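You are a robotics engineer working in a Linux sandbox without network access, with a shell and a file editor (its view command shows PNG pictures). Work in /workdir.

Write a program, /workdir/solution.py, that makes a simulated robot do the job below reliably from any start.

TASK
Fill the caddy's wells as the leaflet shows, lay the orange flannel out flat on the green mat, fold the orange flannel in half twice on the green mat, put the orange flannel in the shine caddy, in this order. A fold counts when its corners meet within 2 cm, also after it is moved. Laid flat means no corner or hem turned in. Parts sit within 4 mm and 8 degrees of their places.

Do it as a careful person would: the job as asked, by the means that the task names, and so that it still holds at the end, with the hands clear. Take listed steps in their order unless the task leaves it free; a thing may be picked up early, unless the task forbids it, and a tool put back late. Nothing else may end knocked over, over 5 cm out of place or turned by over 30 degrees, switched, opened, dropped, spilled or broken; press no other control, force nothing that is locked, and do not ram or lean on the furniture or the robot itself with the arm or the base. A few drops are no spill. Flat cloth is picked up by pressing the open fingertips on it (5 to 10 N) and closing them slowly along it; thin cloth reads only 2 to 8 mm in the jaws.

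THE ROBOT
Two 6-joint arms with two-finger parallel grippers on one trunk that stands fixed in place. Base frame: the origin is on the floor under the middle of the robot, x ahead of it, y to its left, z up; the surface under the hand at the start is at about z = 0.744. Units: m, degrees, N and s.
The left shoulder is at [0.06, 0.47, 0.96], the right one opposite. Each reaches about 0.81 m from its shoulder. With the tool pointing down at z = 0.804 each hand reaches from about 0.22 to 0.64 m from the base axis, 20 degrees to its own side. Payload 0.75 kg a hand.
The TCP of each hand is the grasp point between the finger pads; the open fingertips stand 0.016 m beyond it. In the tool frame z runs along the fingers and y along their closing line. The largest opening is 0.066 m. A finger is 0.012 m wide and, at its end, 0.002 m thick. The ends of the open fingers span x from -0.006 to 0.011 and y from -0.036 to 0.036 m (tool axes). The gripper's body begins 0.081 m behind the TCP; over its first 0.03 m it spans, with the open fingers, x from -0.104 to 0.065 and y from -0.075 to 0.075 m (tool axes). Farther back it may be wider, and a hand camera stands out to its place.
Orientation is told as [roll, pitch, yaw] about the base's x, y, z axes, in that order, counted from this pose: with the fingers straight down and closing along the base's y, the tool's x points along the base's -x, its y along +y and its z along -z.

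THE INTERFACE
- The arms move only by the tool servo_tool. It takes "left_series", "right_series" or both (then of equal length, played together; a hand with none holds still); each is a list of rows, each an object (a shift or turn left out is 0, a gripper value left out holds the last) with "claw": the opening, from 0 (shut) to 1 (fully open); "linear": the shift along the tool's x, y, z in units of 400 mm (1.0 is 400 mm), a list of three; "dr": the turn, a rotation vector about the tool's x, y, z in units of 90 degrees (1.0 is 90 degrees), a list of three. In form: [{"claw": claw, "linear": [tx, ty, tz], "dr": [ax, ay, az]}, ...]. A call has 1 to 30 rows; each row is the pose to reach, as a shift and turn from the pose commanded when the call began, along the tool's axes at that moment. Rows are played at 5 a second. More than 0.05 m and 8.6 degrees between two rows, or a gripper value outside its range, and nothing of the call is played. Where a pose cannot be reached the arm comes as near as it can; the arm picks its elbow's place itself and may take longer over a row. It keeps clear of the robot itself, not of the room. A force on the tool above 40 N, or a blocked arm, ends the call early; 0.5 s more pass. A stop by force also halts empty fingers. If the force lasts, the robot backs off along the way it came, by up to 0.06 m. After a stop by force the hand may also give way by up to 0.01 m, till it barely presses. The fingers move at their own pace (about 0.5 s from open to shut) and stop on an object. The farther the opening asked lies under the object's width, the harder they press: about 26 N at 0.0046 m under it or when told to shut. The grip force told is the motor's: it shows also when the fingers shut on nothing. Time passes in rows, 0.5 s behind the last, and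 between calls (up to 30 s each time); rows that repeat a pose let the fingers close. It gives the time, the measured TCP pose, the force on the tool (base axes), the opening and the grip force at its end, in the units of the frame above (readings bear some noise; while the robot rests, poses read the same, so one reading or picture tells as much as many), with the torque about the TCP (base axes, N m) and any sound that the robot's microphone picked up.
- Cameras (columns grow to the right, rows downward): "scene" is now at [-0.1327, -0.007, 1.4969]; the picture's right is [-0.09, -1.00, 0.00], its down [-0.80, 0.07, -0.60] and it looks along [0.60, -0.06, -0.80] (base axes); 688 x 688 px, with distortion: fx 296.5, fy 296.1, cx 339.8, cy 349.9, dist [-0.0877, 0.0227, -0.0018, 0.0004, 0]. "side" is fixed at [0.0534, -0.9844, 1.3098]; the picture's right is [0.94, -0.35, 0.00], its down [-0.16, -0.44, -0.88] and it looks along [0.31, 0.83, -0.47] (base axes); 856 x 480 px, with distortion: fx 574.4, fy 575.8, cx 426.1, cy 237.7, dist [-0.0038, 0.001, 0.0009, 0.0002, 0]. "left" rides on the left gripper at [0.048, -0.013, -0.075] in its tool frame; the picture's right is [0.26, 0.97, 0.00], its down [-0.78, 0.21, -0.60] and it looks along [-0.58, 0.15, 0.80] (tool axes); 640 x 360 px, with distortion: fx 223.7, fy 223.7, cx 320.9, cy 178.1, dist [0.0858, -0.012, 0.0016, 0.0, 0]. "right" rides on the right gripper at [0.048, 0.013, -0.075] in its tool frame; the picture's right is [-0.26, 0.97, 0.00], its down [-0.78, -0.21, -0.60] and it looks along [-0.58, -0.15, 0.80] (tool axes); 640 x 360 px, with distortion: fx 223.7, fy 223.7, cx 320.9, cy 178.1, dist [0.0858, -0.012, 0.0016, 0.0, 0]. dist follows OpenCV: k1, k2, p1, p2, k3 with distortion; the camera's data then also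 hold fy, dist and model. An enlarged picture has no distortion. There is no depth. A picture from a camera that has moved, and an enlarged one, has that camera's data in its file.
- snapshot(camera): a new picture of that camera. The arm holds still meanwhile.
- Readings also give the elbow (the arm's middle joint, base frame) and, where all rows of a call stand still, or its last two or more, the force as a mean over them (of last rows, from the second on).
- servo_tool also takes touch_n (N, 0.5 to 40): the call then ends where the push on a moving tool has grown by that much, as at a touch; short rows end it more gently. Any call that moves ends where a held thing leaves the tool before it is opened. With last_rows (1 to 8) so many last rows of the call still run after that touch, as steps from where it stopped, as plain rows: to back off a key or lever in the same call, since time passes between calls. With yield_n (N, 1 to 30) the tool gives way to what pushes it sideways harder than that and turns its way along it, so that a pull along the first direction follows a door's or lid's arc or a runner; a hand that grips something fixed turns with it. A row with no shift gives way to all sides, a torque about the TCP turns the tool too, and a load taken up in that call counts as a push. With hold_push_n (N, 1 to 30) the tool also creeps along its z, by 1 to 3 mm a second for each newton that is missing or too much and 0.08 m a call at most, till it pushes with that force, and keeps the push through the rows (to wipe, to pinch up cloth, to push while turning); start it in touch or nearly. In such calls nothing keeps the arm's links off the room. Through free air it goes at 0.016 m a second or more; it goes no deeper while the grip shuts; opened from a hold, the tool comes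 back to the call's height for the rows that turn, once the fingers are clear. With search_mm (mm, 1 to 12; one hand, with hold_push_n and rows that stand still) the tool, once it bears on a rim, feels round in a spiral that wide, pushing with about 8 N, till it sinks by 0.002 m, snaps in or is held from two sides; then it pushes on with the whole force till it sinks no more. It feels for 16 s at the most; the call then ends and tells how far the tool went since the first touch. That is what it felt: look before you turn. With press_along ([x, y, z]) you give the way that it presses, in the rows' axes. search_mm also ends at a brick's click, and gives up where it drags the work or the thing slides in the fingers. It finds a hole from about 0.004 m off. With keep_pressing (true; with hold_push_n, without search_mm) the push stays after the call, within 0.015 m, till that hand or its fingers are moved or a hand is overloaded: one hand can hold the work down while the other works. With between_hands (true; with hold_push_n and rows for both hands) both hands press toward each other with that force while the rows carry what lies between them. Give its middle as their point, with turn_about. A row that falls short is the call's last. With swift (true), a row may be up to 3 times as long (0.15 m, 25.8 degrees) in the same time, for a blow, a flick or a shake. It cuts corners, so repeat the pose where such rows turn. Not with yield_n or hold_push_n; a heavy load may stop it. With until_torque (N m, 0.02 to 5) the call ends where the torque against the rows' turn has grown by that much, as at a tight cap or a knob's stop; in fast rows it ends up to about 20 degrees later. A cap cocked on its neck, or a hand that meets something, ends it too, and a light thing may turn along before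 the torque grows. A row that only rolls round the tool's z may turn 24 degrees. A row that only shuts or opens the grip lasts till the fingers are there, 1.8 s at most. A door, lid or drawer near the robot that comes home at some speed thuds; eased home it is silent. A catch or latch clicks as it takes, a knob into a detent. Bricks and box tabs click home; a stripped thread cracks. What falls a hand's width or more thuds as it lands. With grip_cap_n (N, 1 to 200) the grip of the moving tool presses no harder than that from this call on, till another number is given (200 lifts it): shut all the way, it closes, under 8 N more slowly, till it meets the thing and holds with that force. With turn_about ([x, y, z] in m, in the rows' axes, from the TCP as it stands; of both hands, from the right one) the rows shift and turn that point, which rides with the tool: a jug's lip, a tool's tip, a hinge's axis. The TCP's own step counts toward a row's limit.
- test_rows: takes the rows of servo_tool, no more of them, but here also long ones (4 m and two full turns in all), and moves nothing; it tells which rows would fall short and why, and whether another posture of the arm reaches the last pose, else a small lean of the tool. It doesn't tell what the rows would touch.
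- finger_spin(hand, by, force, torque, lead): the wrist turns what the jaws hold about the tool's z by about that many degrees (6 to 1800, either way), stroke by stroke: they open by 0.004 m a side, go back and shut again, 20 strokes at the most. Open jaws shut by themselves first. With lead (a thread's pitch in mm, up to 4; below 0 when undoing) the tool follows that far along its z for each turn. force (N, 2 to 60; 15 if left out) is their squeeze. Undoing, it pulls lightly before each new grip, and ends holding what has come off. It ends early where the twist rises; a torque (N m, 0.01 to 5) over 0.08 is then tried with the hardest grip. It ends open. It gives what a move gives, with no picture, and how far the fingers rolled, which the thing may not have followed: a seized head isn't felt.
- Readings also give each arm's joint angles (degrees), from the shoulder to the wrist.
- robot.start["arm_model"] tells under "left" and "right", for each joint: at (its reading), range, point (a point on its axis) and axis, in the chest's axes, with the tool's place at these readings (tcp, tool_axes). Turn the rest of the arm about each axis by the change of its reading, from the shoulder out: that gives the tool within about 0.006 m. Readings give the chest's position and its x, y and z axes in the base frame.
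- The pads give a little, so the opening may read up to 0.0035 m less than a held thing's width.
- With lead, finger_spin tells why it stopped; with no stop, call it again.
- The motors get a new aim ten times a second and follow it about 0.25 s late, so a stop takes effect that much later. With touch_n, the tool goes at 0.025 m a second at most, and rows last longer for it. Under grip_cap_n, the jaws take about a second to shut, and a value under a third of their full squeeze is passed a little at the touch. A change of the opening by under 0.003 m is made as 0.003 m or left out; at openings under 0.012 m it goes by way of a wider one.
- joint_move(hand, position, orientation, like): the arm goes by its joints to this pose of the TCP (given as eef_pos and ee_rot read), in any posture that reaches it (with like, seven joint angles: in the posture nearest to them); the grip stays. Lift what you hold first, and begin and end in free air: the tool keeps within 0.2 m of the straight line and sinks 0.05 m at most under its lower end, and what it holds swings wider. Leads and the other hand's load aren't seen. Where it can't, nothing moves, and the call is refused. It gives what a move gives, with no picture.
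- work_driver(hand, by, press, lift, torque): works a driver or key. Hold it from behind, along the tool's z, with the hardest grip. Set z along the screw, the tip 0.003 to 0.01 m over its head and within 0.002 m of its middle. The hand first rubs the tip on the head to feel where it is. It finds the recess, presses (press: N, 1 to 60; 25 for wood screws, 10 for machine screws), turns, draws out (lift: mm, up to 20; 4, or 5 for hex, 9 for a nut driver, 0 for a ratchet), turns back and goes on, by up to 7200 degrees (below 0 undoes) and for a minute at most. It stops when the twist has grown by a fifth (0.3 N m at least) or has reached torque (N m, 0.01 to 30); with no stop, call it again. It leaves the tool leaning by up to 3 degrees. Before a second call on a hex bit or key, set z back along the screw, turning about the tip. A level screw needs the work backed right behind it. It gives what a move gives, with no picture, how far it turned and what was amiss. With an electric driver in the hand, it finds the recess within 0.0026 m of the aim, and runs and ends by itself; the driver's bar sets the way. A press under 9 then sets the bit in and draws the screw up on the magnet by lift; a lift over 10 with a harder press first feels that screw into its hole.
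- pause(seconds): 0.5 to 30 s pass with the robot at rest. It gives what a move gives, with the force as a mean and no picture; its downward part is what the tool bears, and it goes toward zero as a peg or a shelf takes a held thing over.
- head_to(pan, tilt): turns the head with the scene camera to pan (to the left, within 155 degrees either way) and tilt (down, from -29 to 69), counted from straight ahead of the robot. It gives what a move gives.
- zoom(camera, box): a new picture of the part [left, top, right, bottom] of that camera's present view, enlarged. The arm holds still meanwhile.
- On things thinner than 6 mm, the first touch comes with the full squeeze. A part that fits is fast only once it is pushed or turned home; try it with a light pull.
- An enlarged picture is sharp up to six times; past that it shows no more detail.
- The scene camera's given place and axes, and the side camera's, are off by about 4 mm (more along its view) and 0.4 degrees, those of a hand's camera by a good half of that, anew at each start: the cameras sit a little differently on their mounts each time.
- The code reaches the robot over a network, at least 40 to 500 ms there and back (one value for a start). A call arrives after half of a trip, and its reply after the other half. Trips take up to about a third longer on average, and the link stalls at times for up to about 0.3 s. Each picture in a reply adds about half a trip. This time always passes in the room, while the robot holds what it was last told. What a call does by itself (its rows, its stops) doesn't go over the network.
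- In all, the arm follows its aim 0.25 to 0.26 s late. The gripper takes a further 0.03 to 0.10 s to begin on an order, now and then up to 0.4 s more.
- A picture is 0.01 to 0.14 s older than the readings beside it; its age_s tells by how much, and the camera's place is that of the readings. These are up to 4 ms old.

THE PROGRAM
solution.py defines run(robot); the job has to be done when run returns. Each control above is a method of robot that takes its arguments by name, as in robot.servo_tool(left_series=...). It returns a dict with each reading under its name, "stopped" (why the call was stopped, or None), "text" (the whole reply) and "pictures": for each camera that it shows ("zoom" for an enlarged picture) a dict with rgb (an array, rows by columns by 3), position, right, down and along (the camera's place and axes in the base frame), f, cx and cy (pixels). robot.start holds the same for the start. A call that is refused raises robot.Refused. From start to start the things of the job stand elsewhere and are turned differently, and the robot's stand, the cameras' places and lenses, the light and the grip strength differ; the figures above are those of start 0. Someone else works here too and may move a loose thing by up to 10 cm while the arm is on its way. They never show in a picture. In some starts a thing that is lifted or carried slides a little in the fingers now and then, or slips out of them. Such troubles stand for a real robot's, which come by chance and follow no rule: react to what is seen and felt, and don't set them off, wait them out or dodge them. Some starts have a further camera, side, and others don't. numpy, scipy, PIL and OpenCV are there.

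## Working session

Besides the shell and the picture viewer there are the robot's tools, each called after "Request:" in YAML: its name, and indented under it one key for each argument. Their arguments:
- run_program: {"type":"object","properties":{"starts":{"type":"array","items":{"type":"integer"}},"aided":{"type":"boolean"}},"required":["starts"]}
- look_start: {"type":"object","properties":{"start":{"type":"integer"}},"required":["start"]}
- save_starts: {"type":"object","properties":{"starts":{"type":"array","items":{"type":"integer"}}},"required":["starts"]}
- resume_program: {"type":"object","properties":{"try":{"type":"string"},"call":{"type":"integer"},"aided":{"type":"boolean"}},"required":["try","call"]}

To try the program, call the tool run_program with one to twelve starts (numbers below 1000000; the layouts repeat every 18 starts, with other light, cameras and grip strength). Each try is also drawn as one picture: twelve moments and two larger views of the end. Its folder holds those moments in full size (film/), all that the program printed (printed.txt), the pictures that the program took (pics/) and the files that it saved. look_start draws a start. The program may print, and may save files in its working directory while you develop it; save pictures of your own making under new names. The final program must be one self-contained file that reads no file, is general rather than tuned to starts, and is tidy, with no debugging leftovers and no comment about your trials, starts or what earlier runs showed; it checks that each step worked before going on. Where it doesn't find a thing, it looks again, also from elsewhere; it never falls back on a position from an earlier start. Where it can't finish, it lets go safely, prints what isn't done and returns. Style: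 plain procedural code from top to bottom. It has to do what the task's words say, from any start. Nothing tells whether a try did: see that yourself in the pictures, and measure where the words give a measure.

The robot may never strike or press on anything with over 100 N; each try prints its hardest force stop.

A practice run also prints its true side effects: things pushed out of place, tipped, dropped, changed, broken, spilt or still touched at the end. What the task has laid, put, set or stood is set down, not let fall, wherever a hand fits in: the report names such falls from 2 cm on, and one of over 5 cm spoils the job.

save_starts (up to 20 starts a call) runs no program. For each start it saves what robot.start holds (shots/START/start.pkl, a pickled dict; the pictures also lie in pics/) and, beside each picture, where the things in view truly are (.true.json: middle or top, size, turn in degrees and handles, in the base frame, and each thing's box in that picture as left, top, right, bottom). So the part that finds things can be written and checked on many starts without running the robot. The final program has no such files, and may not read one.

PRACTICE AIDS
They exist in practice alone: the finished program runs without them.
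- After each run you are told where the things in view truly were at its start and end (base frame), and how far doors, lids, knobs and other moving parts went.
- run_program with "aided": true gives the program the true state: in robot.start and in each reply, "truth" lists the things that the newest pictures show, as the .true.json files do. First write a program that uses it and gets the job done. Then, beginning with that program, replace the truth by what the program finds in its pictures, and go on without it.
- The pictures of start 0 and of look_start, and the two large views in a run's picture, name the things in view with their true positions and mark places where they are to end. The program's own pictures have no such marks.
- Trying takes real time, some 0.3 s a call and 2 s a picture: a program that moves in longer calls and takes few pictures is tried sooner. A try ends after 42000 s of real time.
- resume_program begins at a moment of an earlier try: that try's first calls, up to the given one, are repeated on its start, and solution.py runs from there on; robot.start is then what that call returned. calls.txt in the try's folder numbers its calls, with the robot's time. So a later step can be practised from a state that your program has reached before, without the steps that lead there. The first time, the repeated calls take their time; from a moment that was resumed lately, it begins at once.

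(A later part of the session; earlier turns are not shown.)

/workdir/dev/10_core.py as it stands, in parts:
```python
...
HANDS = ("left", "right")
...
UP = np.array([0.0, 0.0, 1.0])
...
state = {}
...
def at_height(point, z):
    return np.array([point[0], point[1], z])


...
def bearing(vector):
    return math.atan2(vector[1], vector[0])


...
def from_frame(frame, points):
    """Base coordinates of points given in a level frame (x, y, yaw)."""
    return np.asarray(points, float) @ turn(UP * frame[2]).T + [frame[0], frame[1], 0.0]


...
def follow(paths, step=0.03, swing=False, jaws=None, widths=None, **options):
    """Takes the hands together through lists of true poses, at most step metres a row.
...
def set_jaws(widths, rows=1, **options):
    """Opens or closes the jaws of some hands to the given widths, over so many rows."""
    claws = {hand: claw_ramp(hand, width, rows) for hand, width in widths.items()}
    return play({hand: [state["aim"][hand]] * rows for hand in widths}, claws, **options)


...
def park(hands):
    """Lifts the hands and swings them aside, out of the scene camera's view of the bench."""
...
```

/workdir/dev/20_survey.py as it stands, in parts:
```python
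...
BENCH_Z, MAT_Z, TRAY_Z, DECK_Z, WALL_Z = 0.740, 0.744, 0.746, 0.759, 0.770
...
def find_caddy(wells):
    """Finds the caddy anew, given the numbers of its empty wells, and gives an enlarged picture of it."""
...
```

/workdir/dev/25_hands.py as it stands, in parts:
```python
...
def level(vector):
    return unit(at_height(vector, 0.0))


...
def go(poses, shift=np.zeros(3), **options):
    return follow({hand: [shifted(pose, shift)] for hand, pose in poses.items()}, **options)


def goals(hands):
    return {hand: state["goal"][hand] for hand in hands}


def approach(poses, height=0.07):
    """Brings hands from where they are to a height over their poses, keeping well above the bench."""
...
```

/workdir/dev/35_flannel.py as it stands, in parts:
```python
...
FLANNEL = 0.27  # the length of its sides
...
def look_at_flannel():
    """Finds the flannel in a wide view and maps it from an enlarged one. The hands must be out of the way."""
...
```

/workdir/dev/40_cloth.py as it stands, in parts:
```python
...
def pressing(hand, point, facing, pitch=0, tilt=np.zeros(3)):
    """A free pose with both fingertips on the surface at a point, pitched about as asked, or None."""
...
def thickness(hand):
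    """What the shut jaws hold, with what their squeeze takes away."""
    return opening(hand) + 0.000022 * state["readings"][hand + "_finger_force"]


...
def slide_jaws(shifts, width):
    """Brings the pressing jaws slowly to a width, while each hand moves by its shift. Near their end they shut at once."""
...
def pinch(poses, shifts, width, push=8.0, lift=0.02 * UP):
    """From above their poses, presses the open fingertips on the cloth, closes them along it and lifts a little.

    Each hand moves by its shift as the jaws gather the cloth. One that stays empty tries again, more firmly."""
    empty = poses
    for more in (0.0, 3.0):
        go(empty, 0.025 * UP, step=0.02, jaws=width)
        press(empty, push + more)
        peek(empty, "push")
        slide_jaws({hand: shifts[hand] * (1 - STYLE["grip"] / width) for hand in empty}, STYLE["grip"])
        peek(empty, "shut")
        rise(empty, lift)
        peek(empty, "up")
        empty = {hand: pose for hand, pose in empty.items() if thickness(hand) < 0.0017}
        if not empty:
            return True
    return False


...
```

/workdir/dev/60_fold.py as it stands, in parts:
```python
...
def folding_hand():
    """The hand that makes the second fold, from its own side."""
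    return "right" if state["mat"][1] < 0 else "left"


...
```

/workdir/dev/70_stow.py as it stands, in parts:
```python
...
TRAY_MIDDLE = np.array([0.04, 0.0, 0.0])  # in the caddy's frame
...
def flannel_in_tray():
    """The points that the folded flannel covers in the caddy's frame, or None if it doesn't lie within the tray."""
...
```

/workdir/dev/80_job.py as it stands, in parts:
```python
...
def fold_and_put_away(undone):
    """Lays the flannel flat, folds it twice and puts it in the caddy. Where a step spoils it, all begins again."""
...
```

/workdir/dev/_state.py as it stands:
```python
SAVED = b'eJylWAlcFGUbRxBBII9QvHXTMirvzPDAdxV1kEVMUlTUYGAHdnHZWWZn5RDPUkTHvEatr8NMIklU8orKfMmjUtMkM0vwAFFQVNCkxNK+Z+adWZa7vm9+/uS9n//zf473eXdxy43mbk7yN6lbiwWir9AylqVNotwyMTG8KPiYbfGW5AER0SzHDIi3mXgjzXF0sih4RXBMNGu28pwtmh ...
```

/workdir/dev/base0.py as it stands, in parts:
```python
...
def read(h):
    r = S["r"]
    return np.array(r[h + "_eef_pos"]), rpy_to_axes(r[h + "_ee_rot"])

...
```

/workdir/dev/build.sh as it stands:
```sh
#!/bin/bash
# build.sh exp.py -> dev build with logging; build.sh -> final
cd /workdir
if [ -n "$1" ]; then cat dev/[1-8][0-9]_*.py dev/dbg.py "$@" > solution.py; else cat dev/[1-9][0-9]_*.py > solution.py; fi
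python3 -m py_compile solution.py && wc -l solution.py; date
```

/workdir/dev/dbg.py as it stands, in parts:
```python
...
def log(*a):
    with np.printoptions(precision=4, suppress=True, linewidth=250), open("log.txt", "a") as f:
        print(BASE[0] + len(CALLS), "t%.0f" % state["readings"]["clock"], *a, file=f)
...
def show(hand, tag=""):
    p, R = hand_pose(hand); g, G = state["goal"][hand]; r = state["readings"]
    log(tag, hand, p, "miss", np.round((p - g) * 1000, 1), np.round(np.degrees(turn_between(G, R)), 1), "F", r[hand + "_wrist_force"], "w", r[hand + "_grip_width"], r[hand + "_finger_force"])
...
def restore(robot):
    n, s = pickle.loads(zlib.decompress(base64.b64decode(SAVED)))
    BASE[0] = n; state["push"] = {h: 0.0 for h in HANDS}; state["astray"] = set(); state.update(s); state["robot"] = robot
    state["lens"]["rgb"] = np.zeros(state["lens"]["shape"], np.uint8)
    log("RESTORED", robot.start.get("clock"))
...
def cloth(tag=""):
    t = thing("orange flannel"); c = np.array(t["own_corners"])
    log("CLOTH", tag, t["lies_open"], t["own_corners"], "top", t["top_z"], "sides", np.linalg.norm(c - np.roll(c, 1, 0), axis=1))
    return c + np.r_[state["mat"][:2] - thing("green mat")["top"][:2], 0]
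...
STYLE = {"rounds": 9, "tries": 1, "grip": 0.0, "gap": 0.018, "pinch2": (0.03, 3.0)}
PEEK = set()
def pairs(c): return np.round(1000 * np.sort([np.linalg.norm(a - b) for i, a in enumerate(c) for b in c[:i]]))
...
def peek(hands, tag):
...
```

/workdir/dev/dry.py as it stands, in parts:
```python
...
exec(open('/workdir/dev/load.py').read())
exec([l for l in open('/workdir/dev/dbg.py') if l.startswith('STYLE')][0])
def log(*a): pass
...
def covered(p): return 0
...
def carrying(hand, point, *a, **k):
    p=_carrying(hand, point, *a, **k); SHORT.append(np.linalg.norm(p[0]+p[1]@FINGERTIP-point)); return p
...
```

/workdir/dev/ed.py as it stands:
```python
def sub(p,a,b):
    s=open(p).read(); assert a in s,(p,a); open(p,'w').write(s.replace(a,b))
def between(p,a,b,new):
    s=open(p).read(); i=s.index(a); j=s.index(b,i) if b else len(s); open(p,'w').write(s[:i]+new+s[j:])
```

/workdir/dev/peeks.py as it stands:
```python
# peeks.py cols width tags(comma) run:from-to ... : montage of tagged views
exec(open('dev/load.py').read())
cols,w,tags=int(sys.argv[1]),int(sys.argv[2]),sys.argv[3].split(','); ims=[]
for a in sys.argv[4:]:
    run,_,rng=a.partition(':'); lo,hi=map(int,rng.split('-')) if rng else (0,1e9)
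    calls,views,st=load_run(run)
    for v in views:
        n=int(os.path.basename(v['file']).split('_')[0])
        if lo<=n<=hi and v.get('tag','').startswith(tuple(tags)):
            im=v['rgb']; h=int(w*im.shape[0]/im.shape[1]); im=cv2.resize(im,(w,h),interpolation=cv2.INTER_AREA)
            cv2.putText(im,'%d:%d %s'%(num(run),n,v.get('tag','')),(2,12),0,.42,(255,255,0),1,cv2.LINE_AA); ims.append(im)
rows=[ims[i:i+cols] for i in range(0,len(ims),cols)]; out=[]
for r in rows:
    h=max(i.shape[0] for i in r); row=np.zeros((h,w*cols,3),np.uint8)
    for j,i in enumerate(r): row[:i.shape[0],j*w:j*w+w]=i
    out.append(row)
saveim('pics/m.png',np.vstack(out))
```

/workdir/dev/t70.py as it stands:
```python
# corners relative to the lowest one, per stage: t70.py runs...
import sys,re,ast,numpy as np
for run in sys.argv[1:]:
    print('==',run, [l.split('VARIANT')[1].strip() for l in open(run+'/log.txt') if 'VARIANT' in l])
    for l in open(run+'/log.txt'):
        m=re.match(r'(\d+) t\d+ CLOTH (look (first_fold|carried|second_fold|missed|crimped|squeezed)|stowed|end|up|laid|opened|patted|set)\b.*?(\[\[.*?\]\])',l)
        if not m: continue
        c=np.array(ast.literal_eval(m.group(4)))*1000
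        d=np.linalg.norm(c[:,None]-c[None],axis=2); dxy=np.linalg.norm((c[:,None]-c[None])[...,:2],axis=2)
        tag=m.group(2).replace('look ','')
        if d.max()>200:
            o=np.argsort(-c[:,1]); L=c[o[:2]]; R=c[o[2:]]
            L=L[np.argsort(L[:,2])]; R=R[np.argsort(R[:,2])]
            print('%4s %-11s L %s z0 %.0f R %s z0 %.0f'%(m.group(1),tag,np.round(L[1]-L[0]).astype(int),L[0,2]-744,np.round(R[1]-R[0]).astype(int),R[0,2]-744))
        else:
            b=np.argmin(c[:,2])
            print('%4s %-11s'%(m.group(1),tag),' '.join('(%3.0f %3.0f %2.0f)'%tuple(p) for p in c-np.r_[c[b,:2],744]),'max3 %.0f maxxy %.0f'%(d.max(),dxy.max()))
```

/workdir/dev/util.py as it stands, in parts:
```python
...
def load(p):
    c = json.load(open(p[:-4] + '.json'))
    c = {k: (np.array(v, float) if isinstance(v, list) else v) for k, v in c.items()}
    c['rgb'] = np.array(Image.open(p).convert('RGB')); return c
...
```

```bash
cd /workdir && grep -E "shut| up |laid|CLOTH|STOP|Error|no pose" runs/079_start3/log.txt | sed -E 's/ sides.*//' | cut -c1-220; python3 dev/peeks.py 4 400 "look hang,look free,look end" runs/079_start3
```

```text
296 t413    shut left [0.3382 0.0684 0.7476] miss [-2.4 -3.3 -0.6] lean 14 Fz 9.1 w 0.0029 2.5
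296 t413    shut right [ 0.336  -0.1668  0.7478] miss [-1.8  1.6 -0.4] lean 14 Fz 8.5 w 0.0027 3.4
298 t416    up left [0.3391 0.0684 0.7683] miss [-1.5 -3.2  0.1] lean 14 Fz -5.2 w 0.0029 2.2
298 t416    up right [ 0.339  -0.1648  0.7712] miss [1.1 3.4 3. ] lean 14 Fz -5.2 w 0.0029 3.2
301 t422 CLOTH hang 0.14 [[0.219, 0.079, 1.005], [0.218, -0.188, 1.001], [0.206, -0.197, 0.756], [0.22, 0.075, 0.767]] top 1.017
303 t424 CLOTH free 0.72 [[0.484, 0.085, 0.851], [0.488, -0.19, 0.846], [0.304, -0.199, 0.745], [0.3, 0.074, 0.745]] top 0.863
304 t427    laid left [0.5501 0.0703 0.7642] miss [0.1 0.8 0.2] lean 20 Fz 2.9 w 0.0029 2.8
304 t427    laid right [ 0.5514 -0.1675  0.7667] miss [1.1 3.  2.7] lean 14 Fz 2.4 w 0.0029 3.5
309 t435 CLOTH look end A 1.065 S [275. 282. 275. 279.] G [3. 4. 2. 0.] N 5 [  4.   2.   2.  -3.  -3.  -3. 277.] 1.0 [[0.568, 0.084, 0.76], [0.572, -0.189, 0.759], [0.311, -0.201, 0.745], [0.308, 0.074, 0.745]] top 0.76
```

View /workdir/pics/m.png

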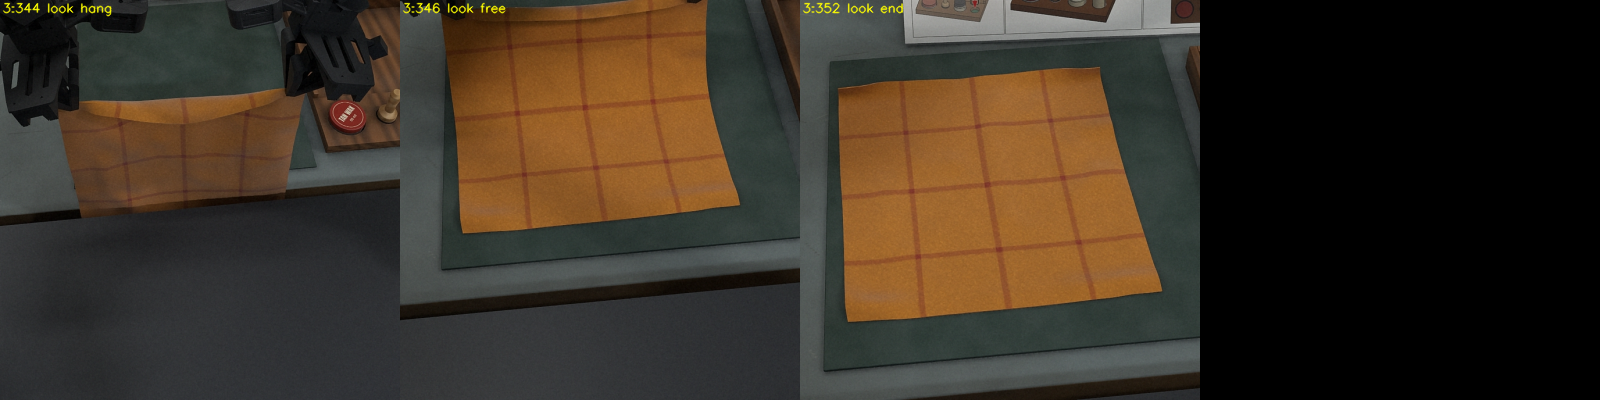

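```bash
cd /workdir
cat > /tmp/p.py <<'EOF'
exec(open('dev/ed.py').read())
sub('dev/40_cloth.py', 'slide_jaws({hand: shifts[hand] * (1 - STYLE["grip"] / width) for hand in empty}, STYLE["grip"])', 'slide_jaws({hand: shifts[hand] for hand in empty}, 0.0)')
EOF
python3 /tmp/p.py; cat > dev/e43.py <<'EOF'

@guarded
def run(robot):
    restore(robot); PEEK.update(["laid", "opened"])
    set_jaws({h: 0.05 for h in HANDS}, 1, grip_cap_n=1)
    STYLE["gap"], STYLE["pinch2"] = 0.018, (0.03, 3.0)
    fold_and_put_away([])
    log("PAIRS", pairs(cloth("end")))
EOF
dev/build.sh dev/_state.py dev/e43.py
```

```text
2350 solution.py
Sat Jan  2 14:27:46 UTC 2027
```

Request:
resume_program:
  try: "076_start3"
  call: 283
  aided: true

```text
start 3: the program ran to its end; ended at 648 s after 156 calls; force stops 0; side effects: none; picture: runs/080_start3/film.png
truly, at the start (base frame, m): wax tin middle [0.38, 0.354, 0.753], turned -11.0 degrees; dauber middle [0.336, 0.139, 0.779], turned -23.0 degrees; cream jar middle [0.301, 0.279, 0.764], turned 109.0 degrees; edge dye bottle middle [0.296, 0.374, 0.777], turned -120.0 degrees; orange flannel middle [0.579, 0.285, 0.755], its own corners [[0.613, 0.268, 0.741], [0.58, 0.194, 0.741], [0.61, 0.187, 0.741], [0.486, 0.32, 0.741]], 35% lying open; green mat top [0.445, -0.085, 0.744], turned -90.0 degrees; caddy top [0.475, -0.41, 0.746], turned -90.0 degrees; steel shank middle [0.38, 0.523, 0.76], turned 0.0 degrees; heel dowel middle [0.473, 0.525, 0.769], turned 0.0 degrees; heel dowel middle [0.518, 0.525, 0.769], turned 0.0 degrees; rubber top piece middle [0.344, 0.585, 0.762], turned 0.0 degrees; cork filler middle [0.447, 0.586, 0.76], turned 0.0 degrees; toe plate middle [0.541, 0.585, 0.761], turned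 0.0 degrees
truly, at the end (base frame, m): wax tin middle [0.332, -0.326, 0.759], turned -48.0 degrees; dauber middle [0.33, -0.39, 0.785], turned -29.0 degrees; cream jar middle [0.331, -0.448, 0.77], turned -50.0 degrees; edge dye bottle middle [0.33, -0.506, 0.783], turned 73.0 degrees; orange flannel middle [0.367, -0.012, 0.748], its own corners [[0.306, 0.061, 0.746], [0.314, 0.063, 0.756], [0.311, 0.059, 0.758], [0.31, 0.057, 0.745]], 26% lying open; green mat top [0.445, -0.085, 0.744], turned -90.0 degrees; caddy top [0.475, -0.41, 0.746], turned -90.0 degrees; rubber top piece middle [0.344, 0.585, 0.762], turned 0.0 degrees; dark heel lift middle [0.344, 0.673, 0.761], turned 0.0 degrees; steel shank middle [0.38, 0.523, 0.76], turned 0.0 degrees; cork filler middle [0.447, 0.586, 0.76], turned 0.0 degrees; dark heel lift middle [0.444, 0.673, 0.761], turned 0.0 degrees; parts board middle [0.445, 0.665, 0.756], turned -90.0 degrees; heel dowel middle [0.473, 0.525, 0.769], turned 0.0 degrees; leather sole middle [0.445, 0.773, 0.768], turned 0.0 degrees; heel dowel middle [0.518, 0.525, 0.769], turned 0.0 degrees
<run_path>.Trouble: the folds did not hold
```

```bash
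cd /workdir && grep -E "shut|THICK|STOP|Error|no pose" runs/080_start3/log.txt | sed -E 's/ sides.*//' | cut -c1-220; python3 dev/t70.py runs/080_start3; python3 dev/peeks.py 4 400 "look first,look laid,look opened,look carried,look second,look tray,look near" runs/080_start3
```

```text
296 t414    shut left [0.3366 0.0687 0.7477] miss [-4.  -3.  -0.5] lean 14 Fz 8.7 w 0.0027 2.3
296 t414    shut right [ 0.3351 -0.1669  0.7477] miss [-2.7  1.6 -0.5] lean 14 Fz 9.2 w 0.0029 3.2
319 t452    shut right [ 0.3435 -0.1946  0.7467] miss [ 1.9 -1.5 -0.7] lean 3 Fz 12.8 w 0.0077 19.2
323 t456 THICK 0.0081 covered 0.00
358 t515    shut right [0.3177 0.0343 0.7458] miss [ 2.2 -1.6 -1.7] lean 0 Fz 8.0 w 0.0564 1.5
360 t519 STOPPED servo_tool stopped in row 2 (right hand): the held thing left the tool; the commanded pose is now the measured one
362 t520 THICK 0.00048179999999999995 0.47333333333333333
389 t565    shut right [0.3213 0.0382 0.7479] miss [-1.6 -0.3  0.4] lean 0 Fz 16.4 w 0.057 0.9
391 t569 STOPPED servo_tool stopped in row 2 (right hand): the held thing left the tool; the commanded pose is now the measured one
393 t570 THICK 5.94e-05 0.7472
420 t615    shut right [0.3223 0.0376 0.7474] miss [-2.1 -1.9 -0.1] lean 0 Fz 18.4 w 0.0558 1.1
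422 t619 STOPPED servo_tool stopped in row 2 (right hand): the held thing left the tool; the commanded pose is now the measured one
423 t620 STOPPED servo_tool stopped in row 1 (right hand): the held thing left the tool; the commanded pose is now the measured one
424 t620 THICK 0.0003432 0.7712
== runs/080_start3 []
 310 first_fold  L [-2  3  1] z0 1 R [13  5  5] z0 1
 328 laid        (  0   0  1) (  5 -48 25) (  1 -49 14) (  5  -2  1) max3 54 maxxy 49
 330 opened      (  0   0  1) (  3  -4 18) (  1  -7 21) (  7  -2  1) max3 21 maxxy 8
 335 carried     (  0   0  1) (  4  -3 17) (  1  -6 20) (  8  -2  1) max3 21 maxxy 8
 346 second_fold (  0   0  1) (  4  -3 15) (  1  -7 17) (  9  -2  1) max3 19 maxxy 9
 362 up          ( -1   5  3) (  1   1 20) ( -3  -2 23) (  0   0  1) max3 22 maxxy 7
 377 missed      (  0   0  1) (  4  -1 14) (  0  -5 16) (  5  -3  1) max3 16 maxxy 6
 393 up          (  0   0  1) (  4  -2 15) (  0  -6 19) (  3  -4  1) max3 19 maxxy 6
 408 missed      (  0   0  1) (  6  -1 13) (  2  -5 15) (  5  -3  1) max3 15 maxxy 6
 424 up          ( -1   5  2) (  5   5 15) (  1   2 18) (  0   0  1) max3 17 maxxy 7
 439 missed      ( -4   4  2) (  4   6 12) (  1   2 14) (  0   0  1) max3 13 maxxy 8
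```

View /workdir/pics/m.png

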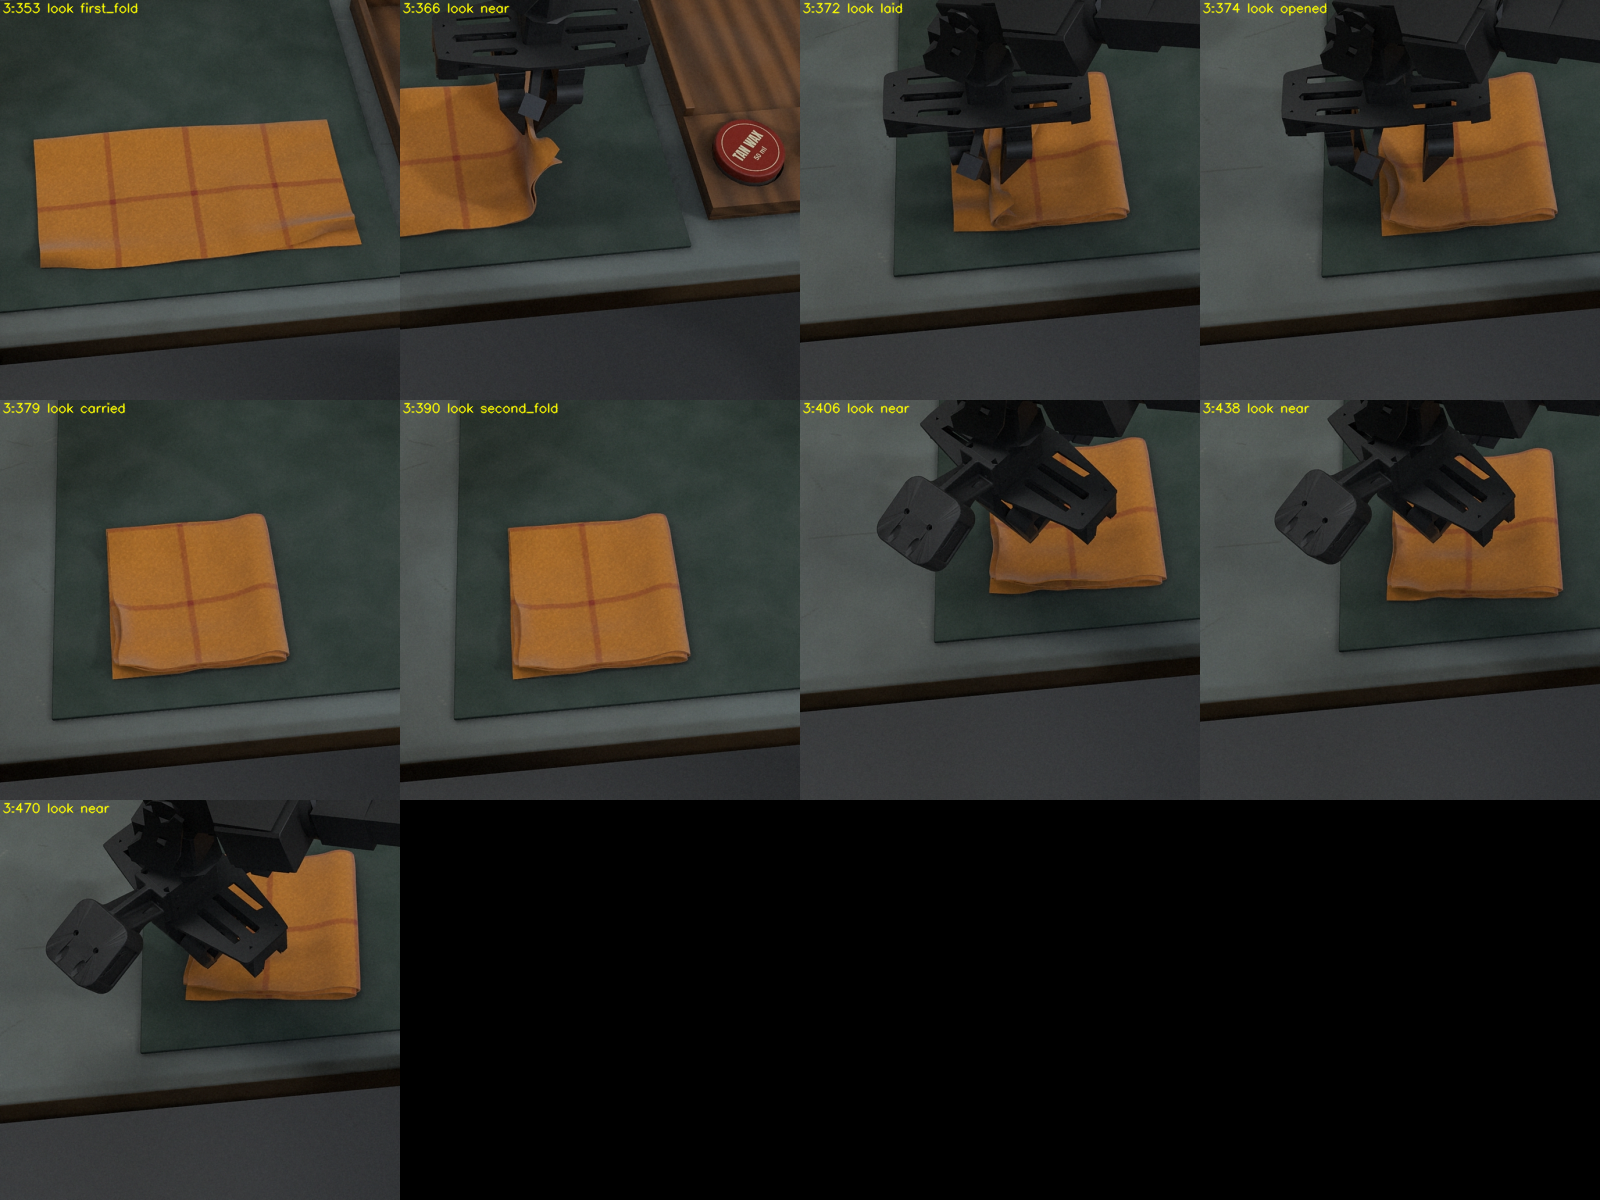

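```bash
cd /workdir
cat dev/t62.py; python3 - <<'EOF'
import pickle
C,V,S=pickle.load(open('/workdir/runs/080_start3/log.pkl','rb'))
for n in list(range(293,298))+list(range(316,324))+list(range(355,362)):
    name,a,r=C[n-284]
    s=a.get('right_series') or []
    print(n,name,len(s),[round(x['claw']*66,1) for x in s if 'claw' in x][::2],'w',r.get('right_grip_width'),r.get('right_finger_force'),'t',r.get('clock'),r.get('stopped'))
print(C[0][2]['text'][:600])
EOF
```

```text
import sys,pickle,numpy as np
C,V,S=pickle.load(open(sys.argv[1]+'/log.pkl','rb'))
a,b=int(sys.argv[2]),int(sys.argv[3])
for i in range(a,b):
    n,arg,r=C[i]
    for h in ('left','right'):
        if h+'_series' in arg:
            print(i+1,n,h,[round(x['claw']*66,1) if 'claw' in x else None for x in arg[h+'_series']], 'w',r[h+'_grip_width'],r[h+'_finger_force'],r.get('stopped'),'t',r['clock'])
    print('   ',r.get('text','')[:260].replace('\n',' | '))
293 servo_tool 1 [] w 0.0398 0.1 t 407.6 None
294 servo_tool 4 [] w 0.0398 0.3 t 408.9 None
295 servo_tool 14 [35.4, 31.0, 26.5, 22.1, 17.7, 13.3, 0.0] w 0.0024 25.5 t 412.4 None
296 servo_tool 1 [0.0] w 0.0029 3.2 t 413.7 None
297 servo_tool 4 [] w 0.0029 3.0 t 415.1 None
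316 servo_tool 1 [] w 0.0403 0.1 t 446.9 None
317 servo_tool 4 [] w 0.0401 0.0 t 448.3 None
318 servo_tool 14 [35.6, 31.2, 26.7, 22.3, 17.8, 13.4, 0.0] w 0.0077 19.6 t 451.7 None
319 servo_tool 1 [0.0] w 0.0077 19.2 t 452.5 None
320 servo_tool 4 [] w 0.0077 19.3 t 453.9 None
321 servo_tool 3 [] w 0.0077 19.2 t 455.1 None
322 servo_tool 4 [] w 0.0077 19.7 t 456.5 None
323 zoom 0 [] w None None t None None
355 servo_tool 1 [] w 0.0655 0.0 t 506.7 None
356 servo_tool 4 [] w 0.0651 0.1 t 508.1 None
357 servo_tool 26 [60.8, 56.4, 52.1, 47.7, 43.4, 39.1, 34.7, 30.4, 26.0, 21.7, 17.4, 13.0, 0.0] w 0.0564 1.6 t 514.2 None
358 servo_tool 1 [0.0] w 0.0564 1.5 t 515.0 None
359 servo_tool 4 [] w 0.0485 1.0 t 516.3 None
360 servo_tool 2 [] w 0.0092 0.1 t 519.0 stopped in row 2 (right hand): the held thing left the tool; the commanded pose is now the measured one
361 servo_tool 3 [] w 0.0 21.9 t 520.2 None
clock: 395.9
left_eef_pos: [0.2775, 0.6263, 1.0594]
left_ee_rot: [3.8, 0.0, 33.9]
left_wrist_force: [7.4, 2.2, 4.2]
left_mean force: [6.64, 2.77, 3.56]
left_ft_torque: [0.04, 0.05, 0.14]
left_grip_width: 0.0496
left_finger_force: 0.0
left_joint angles: [-32.9, -17.3, 0.0, 108.3, -3.8, 89.1, 1.1]
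left_elbow: [0.0331, 0.4521, 1.2639]
right_eef_pos: [0.2801, -0.6266, 1.0588]
right_ee_rot: [-0.3, 1.8, -32.8]
right_wrist_force: [4.6, -2.4, 2.0]
right_mean force: [5.28, -3.18, 2.83]
right_ft_torque: [0.0, 0.05, 0.08]
right_grip_width: 0.0498
right_finger_force: 0.1
right_joint angles: [-35.2, -15.7,
```

```bash
cd /workdir
cat > dev/resume.py <<'EOF'
# resume.py run mark [run mark ...] -> dev/_state.py
import sys, pickle, base64, zlib
ms = []
for run, mark in zip(sys.argv[1::2], sys.argv[2::2]):
    m = pickle.load(open(run + '/marks.pkl', 'rb'))[mark]; ms.append(m)
    print(run, 'call', m[0], 'clock', m[1]['readings']['clock'])
open('/workdir/dev/_state.py', 'w').write('\nSAVED = %r\n' % base64.b64encode(zlib.compress(pickle.dumps(ms))))
EOF
cat > /tmp/p.py <<'EOF'
exec(open('dev/ed.py').read())
sub('dev/dbg.py', '    n, s = pickle.loads(zlib.decompress(base64.b64decode(SAVED)))\n', '''    ms = pickle.loads(zlib.decompress(base64.b64decode(SAVED)))
    n, s = min(ms if isinstance(ms, list) else [ms], key=lambda m: abs(m[1]["readings"]["clock"] - robot.start["clock"]) + np.abs(np.subtract(m[1]["readings"]["left_eef_pos"], robot.start["left_eef_pos"])).sum() * 1000)
''')
EOF
python3 /tmp/p.py; python3 dev/resume.py runs/080_start3 "look second_fold"; grep -n "def carrying" -B1 -A12 dev/25_hands.py; grep -n "def leaning" -A14 dev/25_hands.py;  grep -n "def held_point" -A6 dev/*.py | head -12; grep -n "def tips_of" -A5 dev/25_hands.py; grep -n "def approach" -A25 dev/25_hands.py; grep -n "def surface_at" -A10 dev/25_hands.py
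```

```text
runs/080_start3 call 346 clock 494.0
65-
66:def carrying(hand, point, facing, tilt=np.zeros(3), least=0):
67-    """A free pose with the fingertips at a point, or as near it as there is one, leaning no more than it must."""
68-    home = at_height(SHOULDER[hand] + 0.35 * heading(-0.7 * SIDE[hand]), max(point[2], 0.9))
69-    for share in np.linspace(0, 1, 41):
70-        place = point + share * (home - point)
71-        pose = (leaning(hand, place, facing, outward(hand, place), range(least, 75, 2), tilt)
72-                or leaning(hand, place, facing, -heading(0), range(3, 31, 3), tilt))
73-        if pose is not None:
74-            return pose
75-    raise Trouble("a place is out of reach")
76-
77-
78-def apart(poses):
57:def leaning(hand, point, facing, toward, leans, tilt=np.zeros(3)):
58-    """The first free pose with the fingertips at a point, among those that lean toward a direction by these degrees."""
59-    for lean in leans:
60-        pose = tips_at(point, tool_axes(facing, np.radians(lean * toward + tilt)))
61-        if is_free(hand, *pose):
62-            return pose
63-    return None
64-
65-
66-def carrying(hand, point, facing, tilt=np.zeros(3), least=0):
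67-    """A free pose with the fingertips at a point, or as near it as there is one, leaning no more than it must."""
68-    home = at_height(SHOULDER[hand] + 0.35 * heading(-0.7 * SIDE[hand]), max(point[2], 0.9))
69-    for share in np.linspace(0, 1, 41):
70-        place = point + share * (home - point)
71-        pose = (leaning(hand, place, facing, outward(hand, place), range(least, 75, 2), tilt)
dev/25_hands.py:120:def held_point(hand):
dev/25_hands.py-121-    position, axes = state["goal"][hand]
dev/25_hands.py-122-    return position + axes @ FINGERTIP
15:def tips_of(hand):
16-    position, axes = hand_pose(hand)
17-    return position + axes @ FINGERTIP
18-
19-
20-def shifted(pose, shift):
93:def approach(poses, height=0.07):
94-    """Brings hands from where they are to a height over their poses, keeping well above the bench."""
95-    paths = {}
96-    for hand, pose in poses.items():
97-        above = shifted(pose, height * UP)
98-        on_way = blend(hand, state["goal"][hand], above, 0.6, True)
99-        paths[hand] = [(at_height(on_way[0], max(on_way[0][2], 0.93)), on_way[1]), above]
100-    follow(paths, step=0.045, swing=True)
101-
102-
103-def push_down(hands, push):
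104-    """The options of a call in which the hands press straight down."""
105-    down = np.zeros(3)
106-    for hand in hands:
107-        high, low = (pose_of(hand, readings_for(hand, *shifted(state["goal"][hand], z * UP))) for z in (0.0, -0.01))
108-        down += unit(low[0] - high[0]) @ state["aim"][hand][1]
109-    return {"hold_push_n": push, "press_along": unit(down).tolist()}
110-
111-
112-def pitched(facing, pitch):
113-    return tool_axes(facing, pitch * heading(facing))
114-
115-
116-def facing_of(hand):
117-    return attitude(state["goal"][hand][1])[0]
118-
32:def surface_at(points):
33-    """The points on the bench, the mat or the caddy under or over these."""
34-    points = np.array(points, float)
35-    in_caddy = to_frame(state["caddy"], points)[..., :2]
36-    on_mat = np.all(np.abs(to_frame(state["mat"], points)[..., :2]) < MAT_HALF + 0.01, -1)
37-    points[..., 2] = np.where(np.all(np.abs(in_caddy) < CADDY_HALF, -1),
38-                              np.where(in_caddy[..., 0] < DECK_BACK, DECK_Z, TRAY_Z), np.where(on_mat, MAT_Z, BENCH_Z))
39-    return points
40-
41-
42-def is_free(hand, position, axes, width=0.05):
```

```bash
cd /workdir && cat > dev/e44.py <<'EOF'

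def stow2(flannel, d, gather, roll, push):
    corner, closed, across = (flannel["box"][k] for k in ((1, 0, 2) if folding_hand() == "right" else (2, 3, 1)))
    along, way = level(closed - corner), level(across - corner)
    width, facing = gather + 0.012, bearing(along)
    start = corner + d * along
    pose = pressing("right", start + (gather - width / 2) * way, facing, 0, roll * way)
    approach({"right": pose})
    if not pinch({"right": pose}, {"right": (width / 2 + 0.001) * way}, width, push, 0.02 * UP + 0.015 * way):
        log("EMPTY"); return
    def over(reach, height):
        return carrying("right", at_height(start + reach * way, MAT_Z + height), facing)
    go({"right": over(0.06, 0.06)}, step=0.015)
    log("THICK %.4f covered %.2f" % (thickness("right"), covered(corner + 0.02 * along + 0.02 * way))); cloth("up")
    side = -1 if folding_hand() == "right" else 1
    def over_tray(reach, height):
        return carrying("right", from_frame(state["caddy"], TRAY_MIDDLE + [0.005 + d - FLANNEL / 4, side * reach, TRAY_Z + height]), state["caddy"][2])
    follow({"right": [over(0.1, 0.12), over(0.11, 0.21), over_tray(-0.06, 0.21)]}, step=0.025)
    peek(["right"], "hang")
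    follow({"right": [over_tray(*stage) for stage in ((-0.06, 0.13), (-0.04, 0.1), (-0.005, 0.075), (0.02, 0.04), (0.032, 0.016))]}, step=0.015)
    go({"right": over_tray(0.032, 0.012)})
    peek(["right"], "laid")
    go({"right": over_tray(0.032 + 0.02, 0.012)}, step=0.004, jaws=0.04)
    peek(["right"], "opened")
    go({"right": over_tray(0.032 + 0.02, 0.1)}, step=0.015)
    park(HANDS)
    flannel_in_tray(); cloth("stowed")

@guarded
def run(robot):
    restore(robot); PEEK.update(["laid", "opened", "hang"])
    set_jaws({h: 0.05 for h in HANDS}, 1, grip_cap_n=200)
    find_caddy([])
    stow2(look_at_flannel(), 0.04, 0.03, 7.0, 10.0)
EOF
dev/build.sh dev/_state.py dev/e44.py; cat > dev/show.sh <<'EOF'
#!/bin/bash
# show.sh cols width tags runs...
c=$1; w=$2; t=$3; shift 3
for r in "$@"; do grep -E "${PAT:-shut|THICK|STOP|SHORT|EMPTY|Error|Trouble}" $r/log.txt | sed -E 's/ sides.*//; s/  +/ /g' | cut -c1-130; done
python3 dev/t70.py "$@"; python3 dev/peeks.py $c $w "$t" "$@"
EOF
chmod +x dev/show.sh
```

```text
2377 solution.py
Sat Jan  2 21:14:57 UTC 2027
```

Request:
resume_program:
  try: "080_start3"
  call: 346
  aided: true

```text
start 3: the program ran to its end; ended at 534 s after 30 calls; force stops 0; side effects: none; picture: runs/081_start3/film.png
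truly, at the start (base frame, m): wax tin middle [0.38, 0.354, 0.753], turned -11.0 degrees; dauber middle [0.336, 0.139, 0.779], turned -23.0 degrees; cream jar middle [0.301, 0.279, 0.764], turned 109.0 degrees; edge dye bottle middle [0.296, 0.374, 0.777], turned -120.0 degrees; orange flannel middle [0.579, 0.285, 0.755], its own corners [[0.613, 0.268, 0.741], [0.58, 0.194, 0.741], [0.61, 0.187, 0.741], [0.486, 0.32, 0.741]], 35% lying open; green mat top [0.445, -0.085, 0.744], turned -90.0 degrees; caddy top [0.475, -0.41, 0.746], turned -90.0 degrees; steel shank middle [0.38, 0.523, 0.76], turned 0.0 degrees; heel dowel middle [0.473, 0.525, 0.769], turned 0.0 degrees; heel dowel middle [0.518, 0.525, 0.769], turned 0.0 degrees; rubber top piece middle [0.344, 0.585, 0.762], turned 0.0 degrees; cork filler middle [0.447, 0.586, 0.76], turned 0.0 degrees; toe plate middle [0.541, 0.585, 0.761], turned 0.0 degrees
truly, at the end (base frame, m): wax tin middle [0.332, -0.326, 0.759], turned -48.0 degrees; dauber middle [0.33, -0.39, 0.785], turned -29.0 degrees; cream jar middle [0.331, -0.448, 0.77], turned -50.0 degrees; edge dye bottle middle [0.33, -0.506, 0.783], turned 73.0 degrees; orange flannel middle [0.462, -0.419, 0.756], its own corners [[0.413, -0.437, 0.784], [0.413, -0.457, 0.789], [0.403, -0.471, 0.759], [0.43, -0.429, 0.779]], 22% lying open; green mat top [0.445, -0.085, 0.744], turned -90.0 degrees; caddy top [0.475, -0.41, 0.746], turned -90.0 degrees; rubber top piece middle [0.344, 0.585, 0.762], turned 0.0 degrees; dark heel lift middle [0.344, 0.673, 0.761], turned 0.0 degrees; steel shank middle [0.38, 0.523, 0.76], turned 0.0 degrees; cork filler middle [0.447, 0.586, 0.76], turned 0.0 degrees; dark heel lift middle [0.444, 0.673,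 0.761], turned 0.0 degrees; parts board middle [0.445, 0.665, 0.756], turned -90.0 degrees; heel dowel middle [0.473, 0.525, 0.769], turned 0.0 degrees; leather sole middle [0.445, 0.773, 0.768], turned 0.0 degrees; heel dowel middle [0.518, 0.525, 0.769], turned 0.0 degrees
```

```bash
cd /workdir && dev/show.sh 5 340 "look near,look hang,look laid,look opened,look tray" runs/081_start3
```

```text
361 t513 shut right [0.3326 0.0259 0.7504] miss [-3.9 2.2 2. ] lean 19 Fz 5.3 w 0.0048 8.9
365 t518 THICK 0.0042 covered 0.00
== runs/081_start3 []
 365 up          ( -5   1 74) (-10 -24 90) ( -4 -46 90) (  0   0 65) max3 53 maxxy 47
 370 laid        (-21  -4 26) (-28 -31 38) (-28 -50 34) (  0   0 23) max3 58 maxxy 57
 372 opened      ( 16  39 40) ( 10  15 42) (  0   0 19) ( 31  47 32) max3 58 maxxy 56
 376 stowed      ( 10  34 40) ( 10  14 45) (  0   0 15) ( 27  42 35) max3 54 maxxy 50
```

View /workdir/pics/m.png

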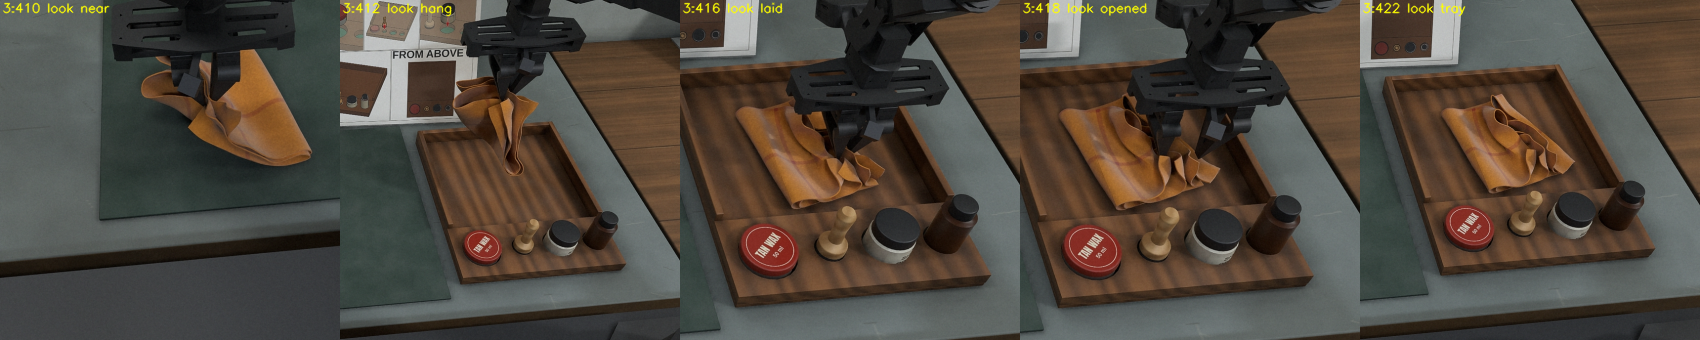

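```bash
cd /workdir
cat > dev/e44.py <<'EOF'

def stow2(flannel, gather, roll, push, high):
    near, far = flannel["box"][2], flannel["box"][3]
    along = level(far - near); way = np.cross(UP, along)
    width, facing = gather + 0.012, bearing(along)
    start = (near + far) / 2
    pose = pressing("right", start + (gather - width / 2) * way, facing, 0, roll * way)
    approach({"right": pose})
    if not pinch({"right": pose}, {"right": (width / 2 - 0.002) * way}, width, push, 0.015 * UP - 0.005 * way):
        log("EMPTY"); return
    log("THICK %.4f" % thickness("right")); peek(["right"], "laid")
    def over_tray(side, height, turn=0.0):
        return carrying("right", from_frame(state["caddy"], TRAY_MIDDLE + [0.0, side, TRAY_Z + height]), state["caddy"][2] + turn)
    first = from_frame(state["caddy"], TRAY_MIDDLE + [0.0, 0.21, 0.0])
    course = bearing(first - start) + math.pi / 2
    follow({"right": [carrying("right", at_height(start + 0.3 * (first - start), MAT_Z + 0.02), course * 0.7), carrying("right", at_height(first, MAT_Z + 0.03), course * 0.5), over_tray(0.15, high), over_tray(0.08, high)]}, step=0.012)
    peek(["right"], "laid")
    follow({"right": [over_tray(0.0, high)]}, step=0.012)
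    peek(["right"], "laid")
    follow({"right": [over_tray(-0.04, 0.03), over_tray(-0.055, 0.01)]}, step=0.012)
    peek(["right"], "laid")
    go({"right": over_tray(-0.055 - 0.015, 0.01)}, step=0.004, jaws=0.04)
    go(goals(["right"]), 0.09 * UP, step=0.015)
    park(HANDS)
    flannel_in_tray(); cloth("stowed")

@guarded
def run(robot):
    restore(robot); PEEK.update(["laid", "opened", "hang"])
    set_jaws({h: 0.05 for h in HANDS}, 1, grip_cap_n=200)
    find_caddy([])
    stow2(look_at_flannel(), 0.03, 4.0, 8.0, 0.055)
EOF
dev/build.sh dev/_state.py dev/e44.py
```

```text
2375 solution.py
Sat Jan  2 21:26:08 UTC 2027
```

Request:
resume_program:
  try: "080_start3"
  call: 346
  aided: true

```text
start 3: the program ran to its end; ended at 536 s after 32 calls; force stops 0; side effects: none; picture: runs/082_start3/film.png
truly, at the start (base frame, m): wax tin middle [0.38, 0.354, 0.753], turned -11.0 degrees; dauber middle [0.336, 0.139, 0.779], turned -23.0 degrees; cream jar middle [0.301, 0.279, 0.764], turned 109.0 degrees; edge dye bottle middle [0.296, 0.374, 0.777], turned -120.0 degrees; orange flannel middle [0.579, 0.285, 0.755], its own corners [[0.613, 0.268, 0.741], [0.58, 0.194, 0.741], [0.61, 0.187, 0.741], [0.486, 0.32, 0.741]], 35% lying open; green mat top [0.445, -0.085, 0.744], turned -90.0 degrees; caddy top [0.475, -0.41, 0.746], turned -90.0 degrees; steel shank middle [0.38, 0.523, 0.76], turned 0.0 degrees; heel dowel middle [0.473, 0.525, 0.769], turned 0.0 degrees; heel dowel middle [0.518, 0.525, 0.769], turned 0.0 degrees; rubber top piece middle [0.344, 0.585, 0.762], turned 0.0 degrees; cork filler middle [0.447, 0.586, 0.76], turned 0.0 degrees; toe plate middle [0.541, 0.585, 0.761], turned 0.0 degrees
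truly, at the end (base frame, m): wax tin middle [0.332, -0.326, 0.759], turned -48.0 degrees; dauber middle [0.33, -0.39, 0.785], turned -29.0 degrees; cream jar middle [0.331, -0.448, 0.77], turned -50.0 degrees; edge dye bottle middle [0.33, -0.506, 0.783], turned 73.0 degrees; orange flannel middle [0.469, -0.409, 0.75], its own corners [[0.413, -0.332, 0.747], [0.417, -0.336, 0.763], [0.388, -0.365, 0.757], [0.42, -0.334, 0.747]], 28% lying open; green mat top [0.445, -0.085, 0.744], turned -90.0 degrees; caddy top [0.475, -0.41, 0.746], turned -90.0 degrees; rubber top piece middle [0.344, 0.585, 0.762], turned 0.0 degrees; dark heel lift middle [0.344, 0.673, 0.761], turned 0.0 degrees; steel shank middle [0.38, 0.523, 0.76], turned 0.0 degrees; cork filler middle [0.447, 0.586, 0.76], turned 0.0 degrees; dark heel lift middle [0.444, 0.673, 0.761], turned 0.0 degrees; parts board middle [0.445, 0.665, 0.756], turned -90.0 degrees; heel dowel middle [0.473, 0.525, 0.769], turned 0.0 degrees; leather sole middle [0.445, 0.773, 0.768], turned 0.0 degrees; heel dowel middle [0.518, 0.525, 0.769], turned 0.0 degrees
```

```bash
cd /workdir && dev/show.sh 5 340 "look near,look hang,look laid,look opened,look tray" runs/082_start3
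```

```text
360 t512 STOPPED servo_tool stopped in row 11 (right hand): the held thing left the tool; the commanded pose is now the measured o
363 t515 shut right [ 0.3735 -0.0587 0.7495] miss [ 4.4 -2.4 2. ] lean 4 Fz 12.2 w 0.0032 13.0
365 t518 THICK 0.0034
== runs/082_start3 []
 366 laid        (  0   0  1) (  5  -3 18) (-12 -31 19) (  9  -2  1) max3 40 maxxy 36
 368 laid        (  0   0  1) (  5   0 12) (-20 -28 14) (  9  -2  1) max3 41 maxxy 39
 370 laid        (  0   0  3) (  4  -3 19) (-22 -33 14) (  6  -1  3) max3 44 maxxy 43
 372 laid        (  0   0  3) (  4  -4 19) (-25 -35 14) (  7  -1  3) max3 48 maxxy 47
 378 stowed      (  0   0  3) (  4  -4 19) (-25 -33 13) (  7  -2  3) max3 46 maxxy 45
```

View /workdir/pics/m.png

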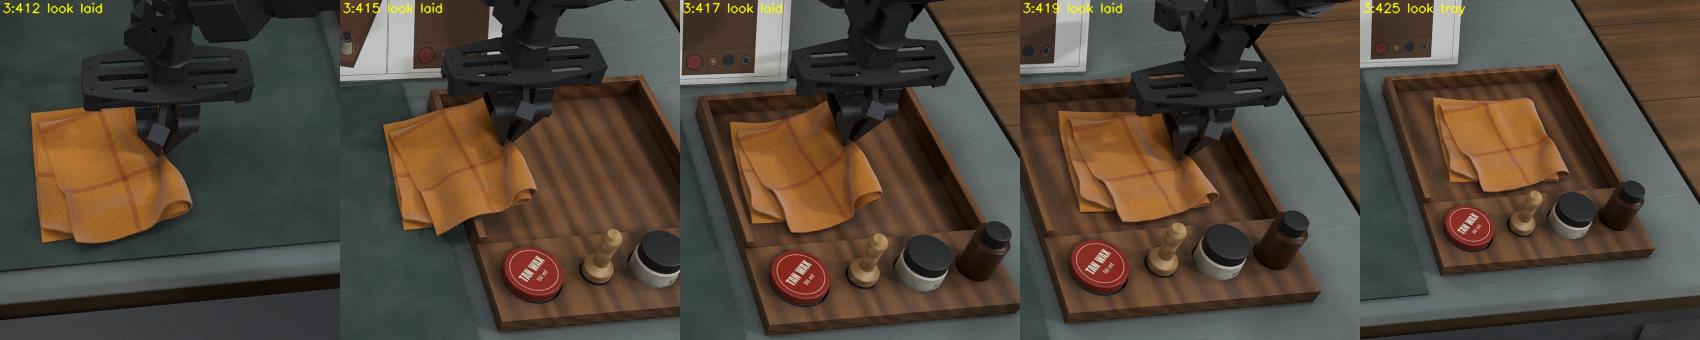

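```bash
cd /workdir && grep -E "CLOTH" runs/082_start3/log.txt | head -1 | cut -c1-150; grep "look second_fold" runs/080_start3/log.txt | sed -E 's/.*(\[\[.*\]\]).*/\1/' | head -1; sed -i 's/{"right": (width \/ 2 - 0.002) \* way}/{"right": 0 * way}/; s/stow2(look_at_flannel(), 0.03, 4.0, 8.0, 0.055)/PEEK.update(["push", "shut"]); stow2(look_at_flannel(), 0.035, 0.0, 10.0, 0.055)/' dev/e44.py; dev/build.sh dev/_state.py dev/e44.py
```

```text
366 t518 CLOTH laid 0.26 [[0.288, 0.047, 0.745], [0.293, 0.044, 0.762], [0.276, 0.016, 0.763], [0.297, 0.045, 0.745]] top 0.78 sides [0.0092 0.018  0.
[[0.293, 0.05, 0.745], [0.297, 0.047, 0.759], [0.294, 0.043, 0.761], [0.302, 0.048, 0.745]]
2375 solution.py
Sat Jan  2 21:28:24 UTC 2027
```

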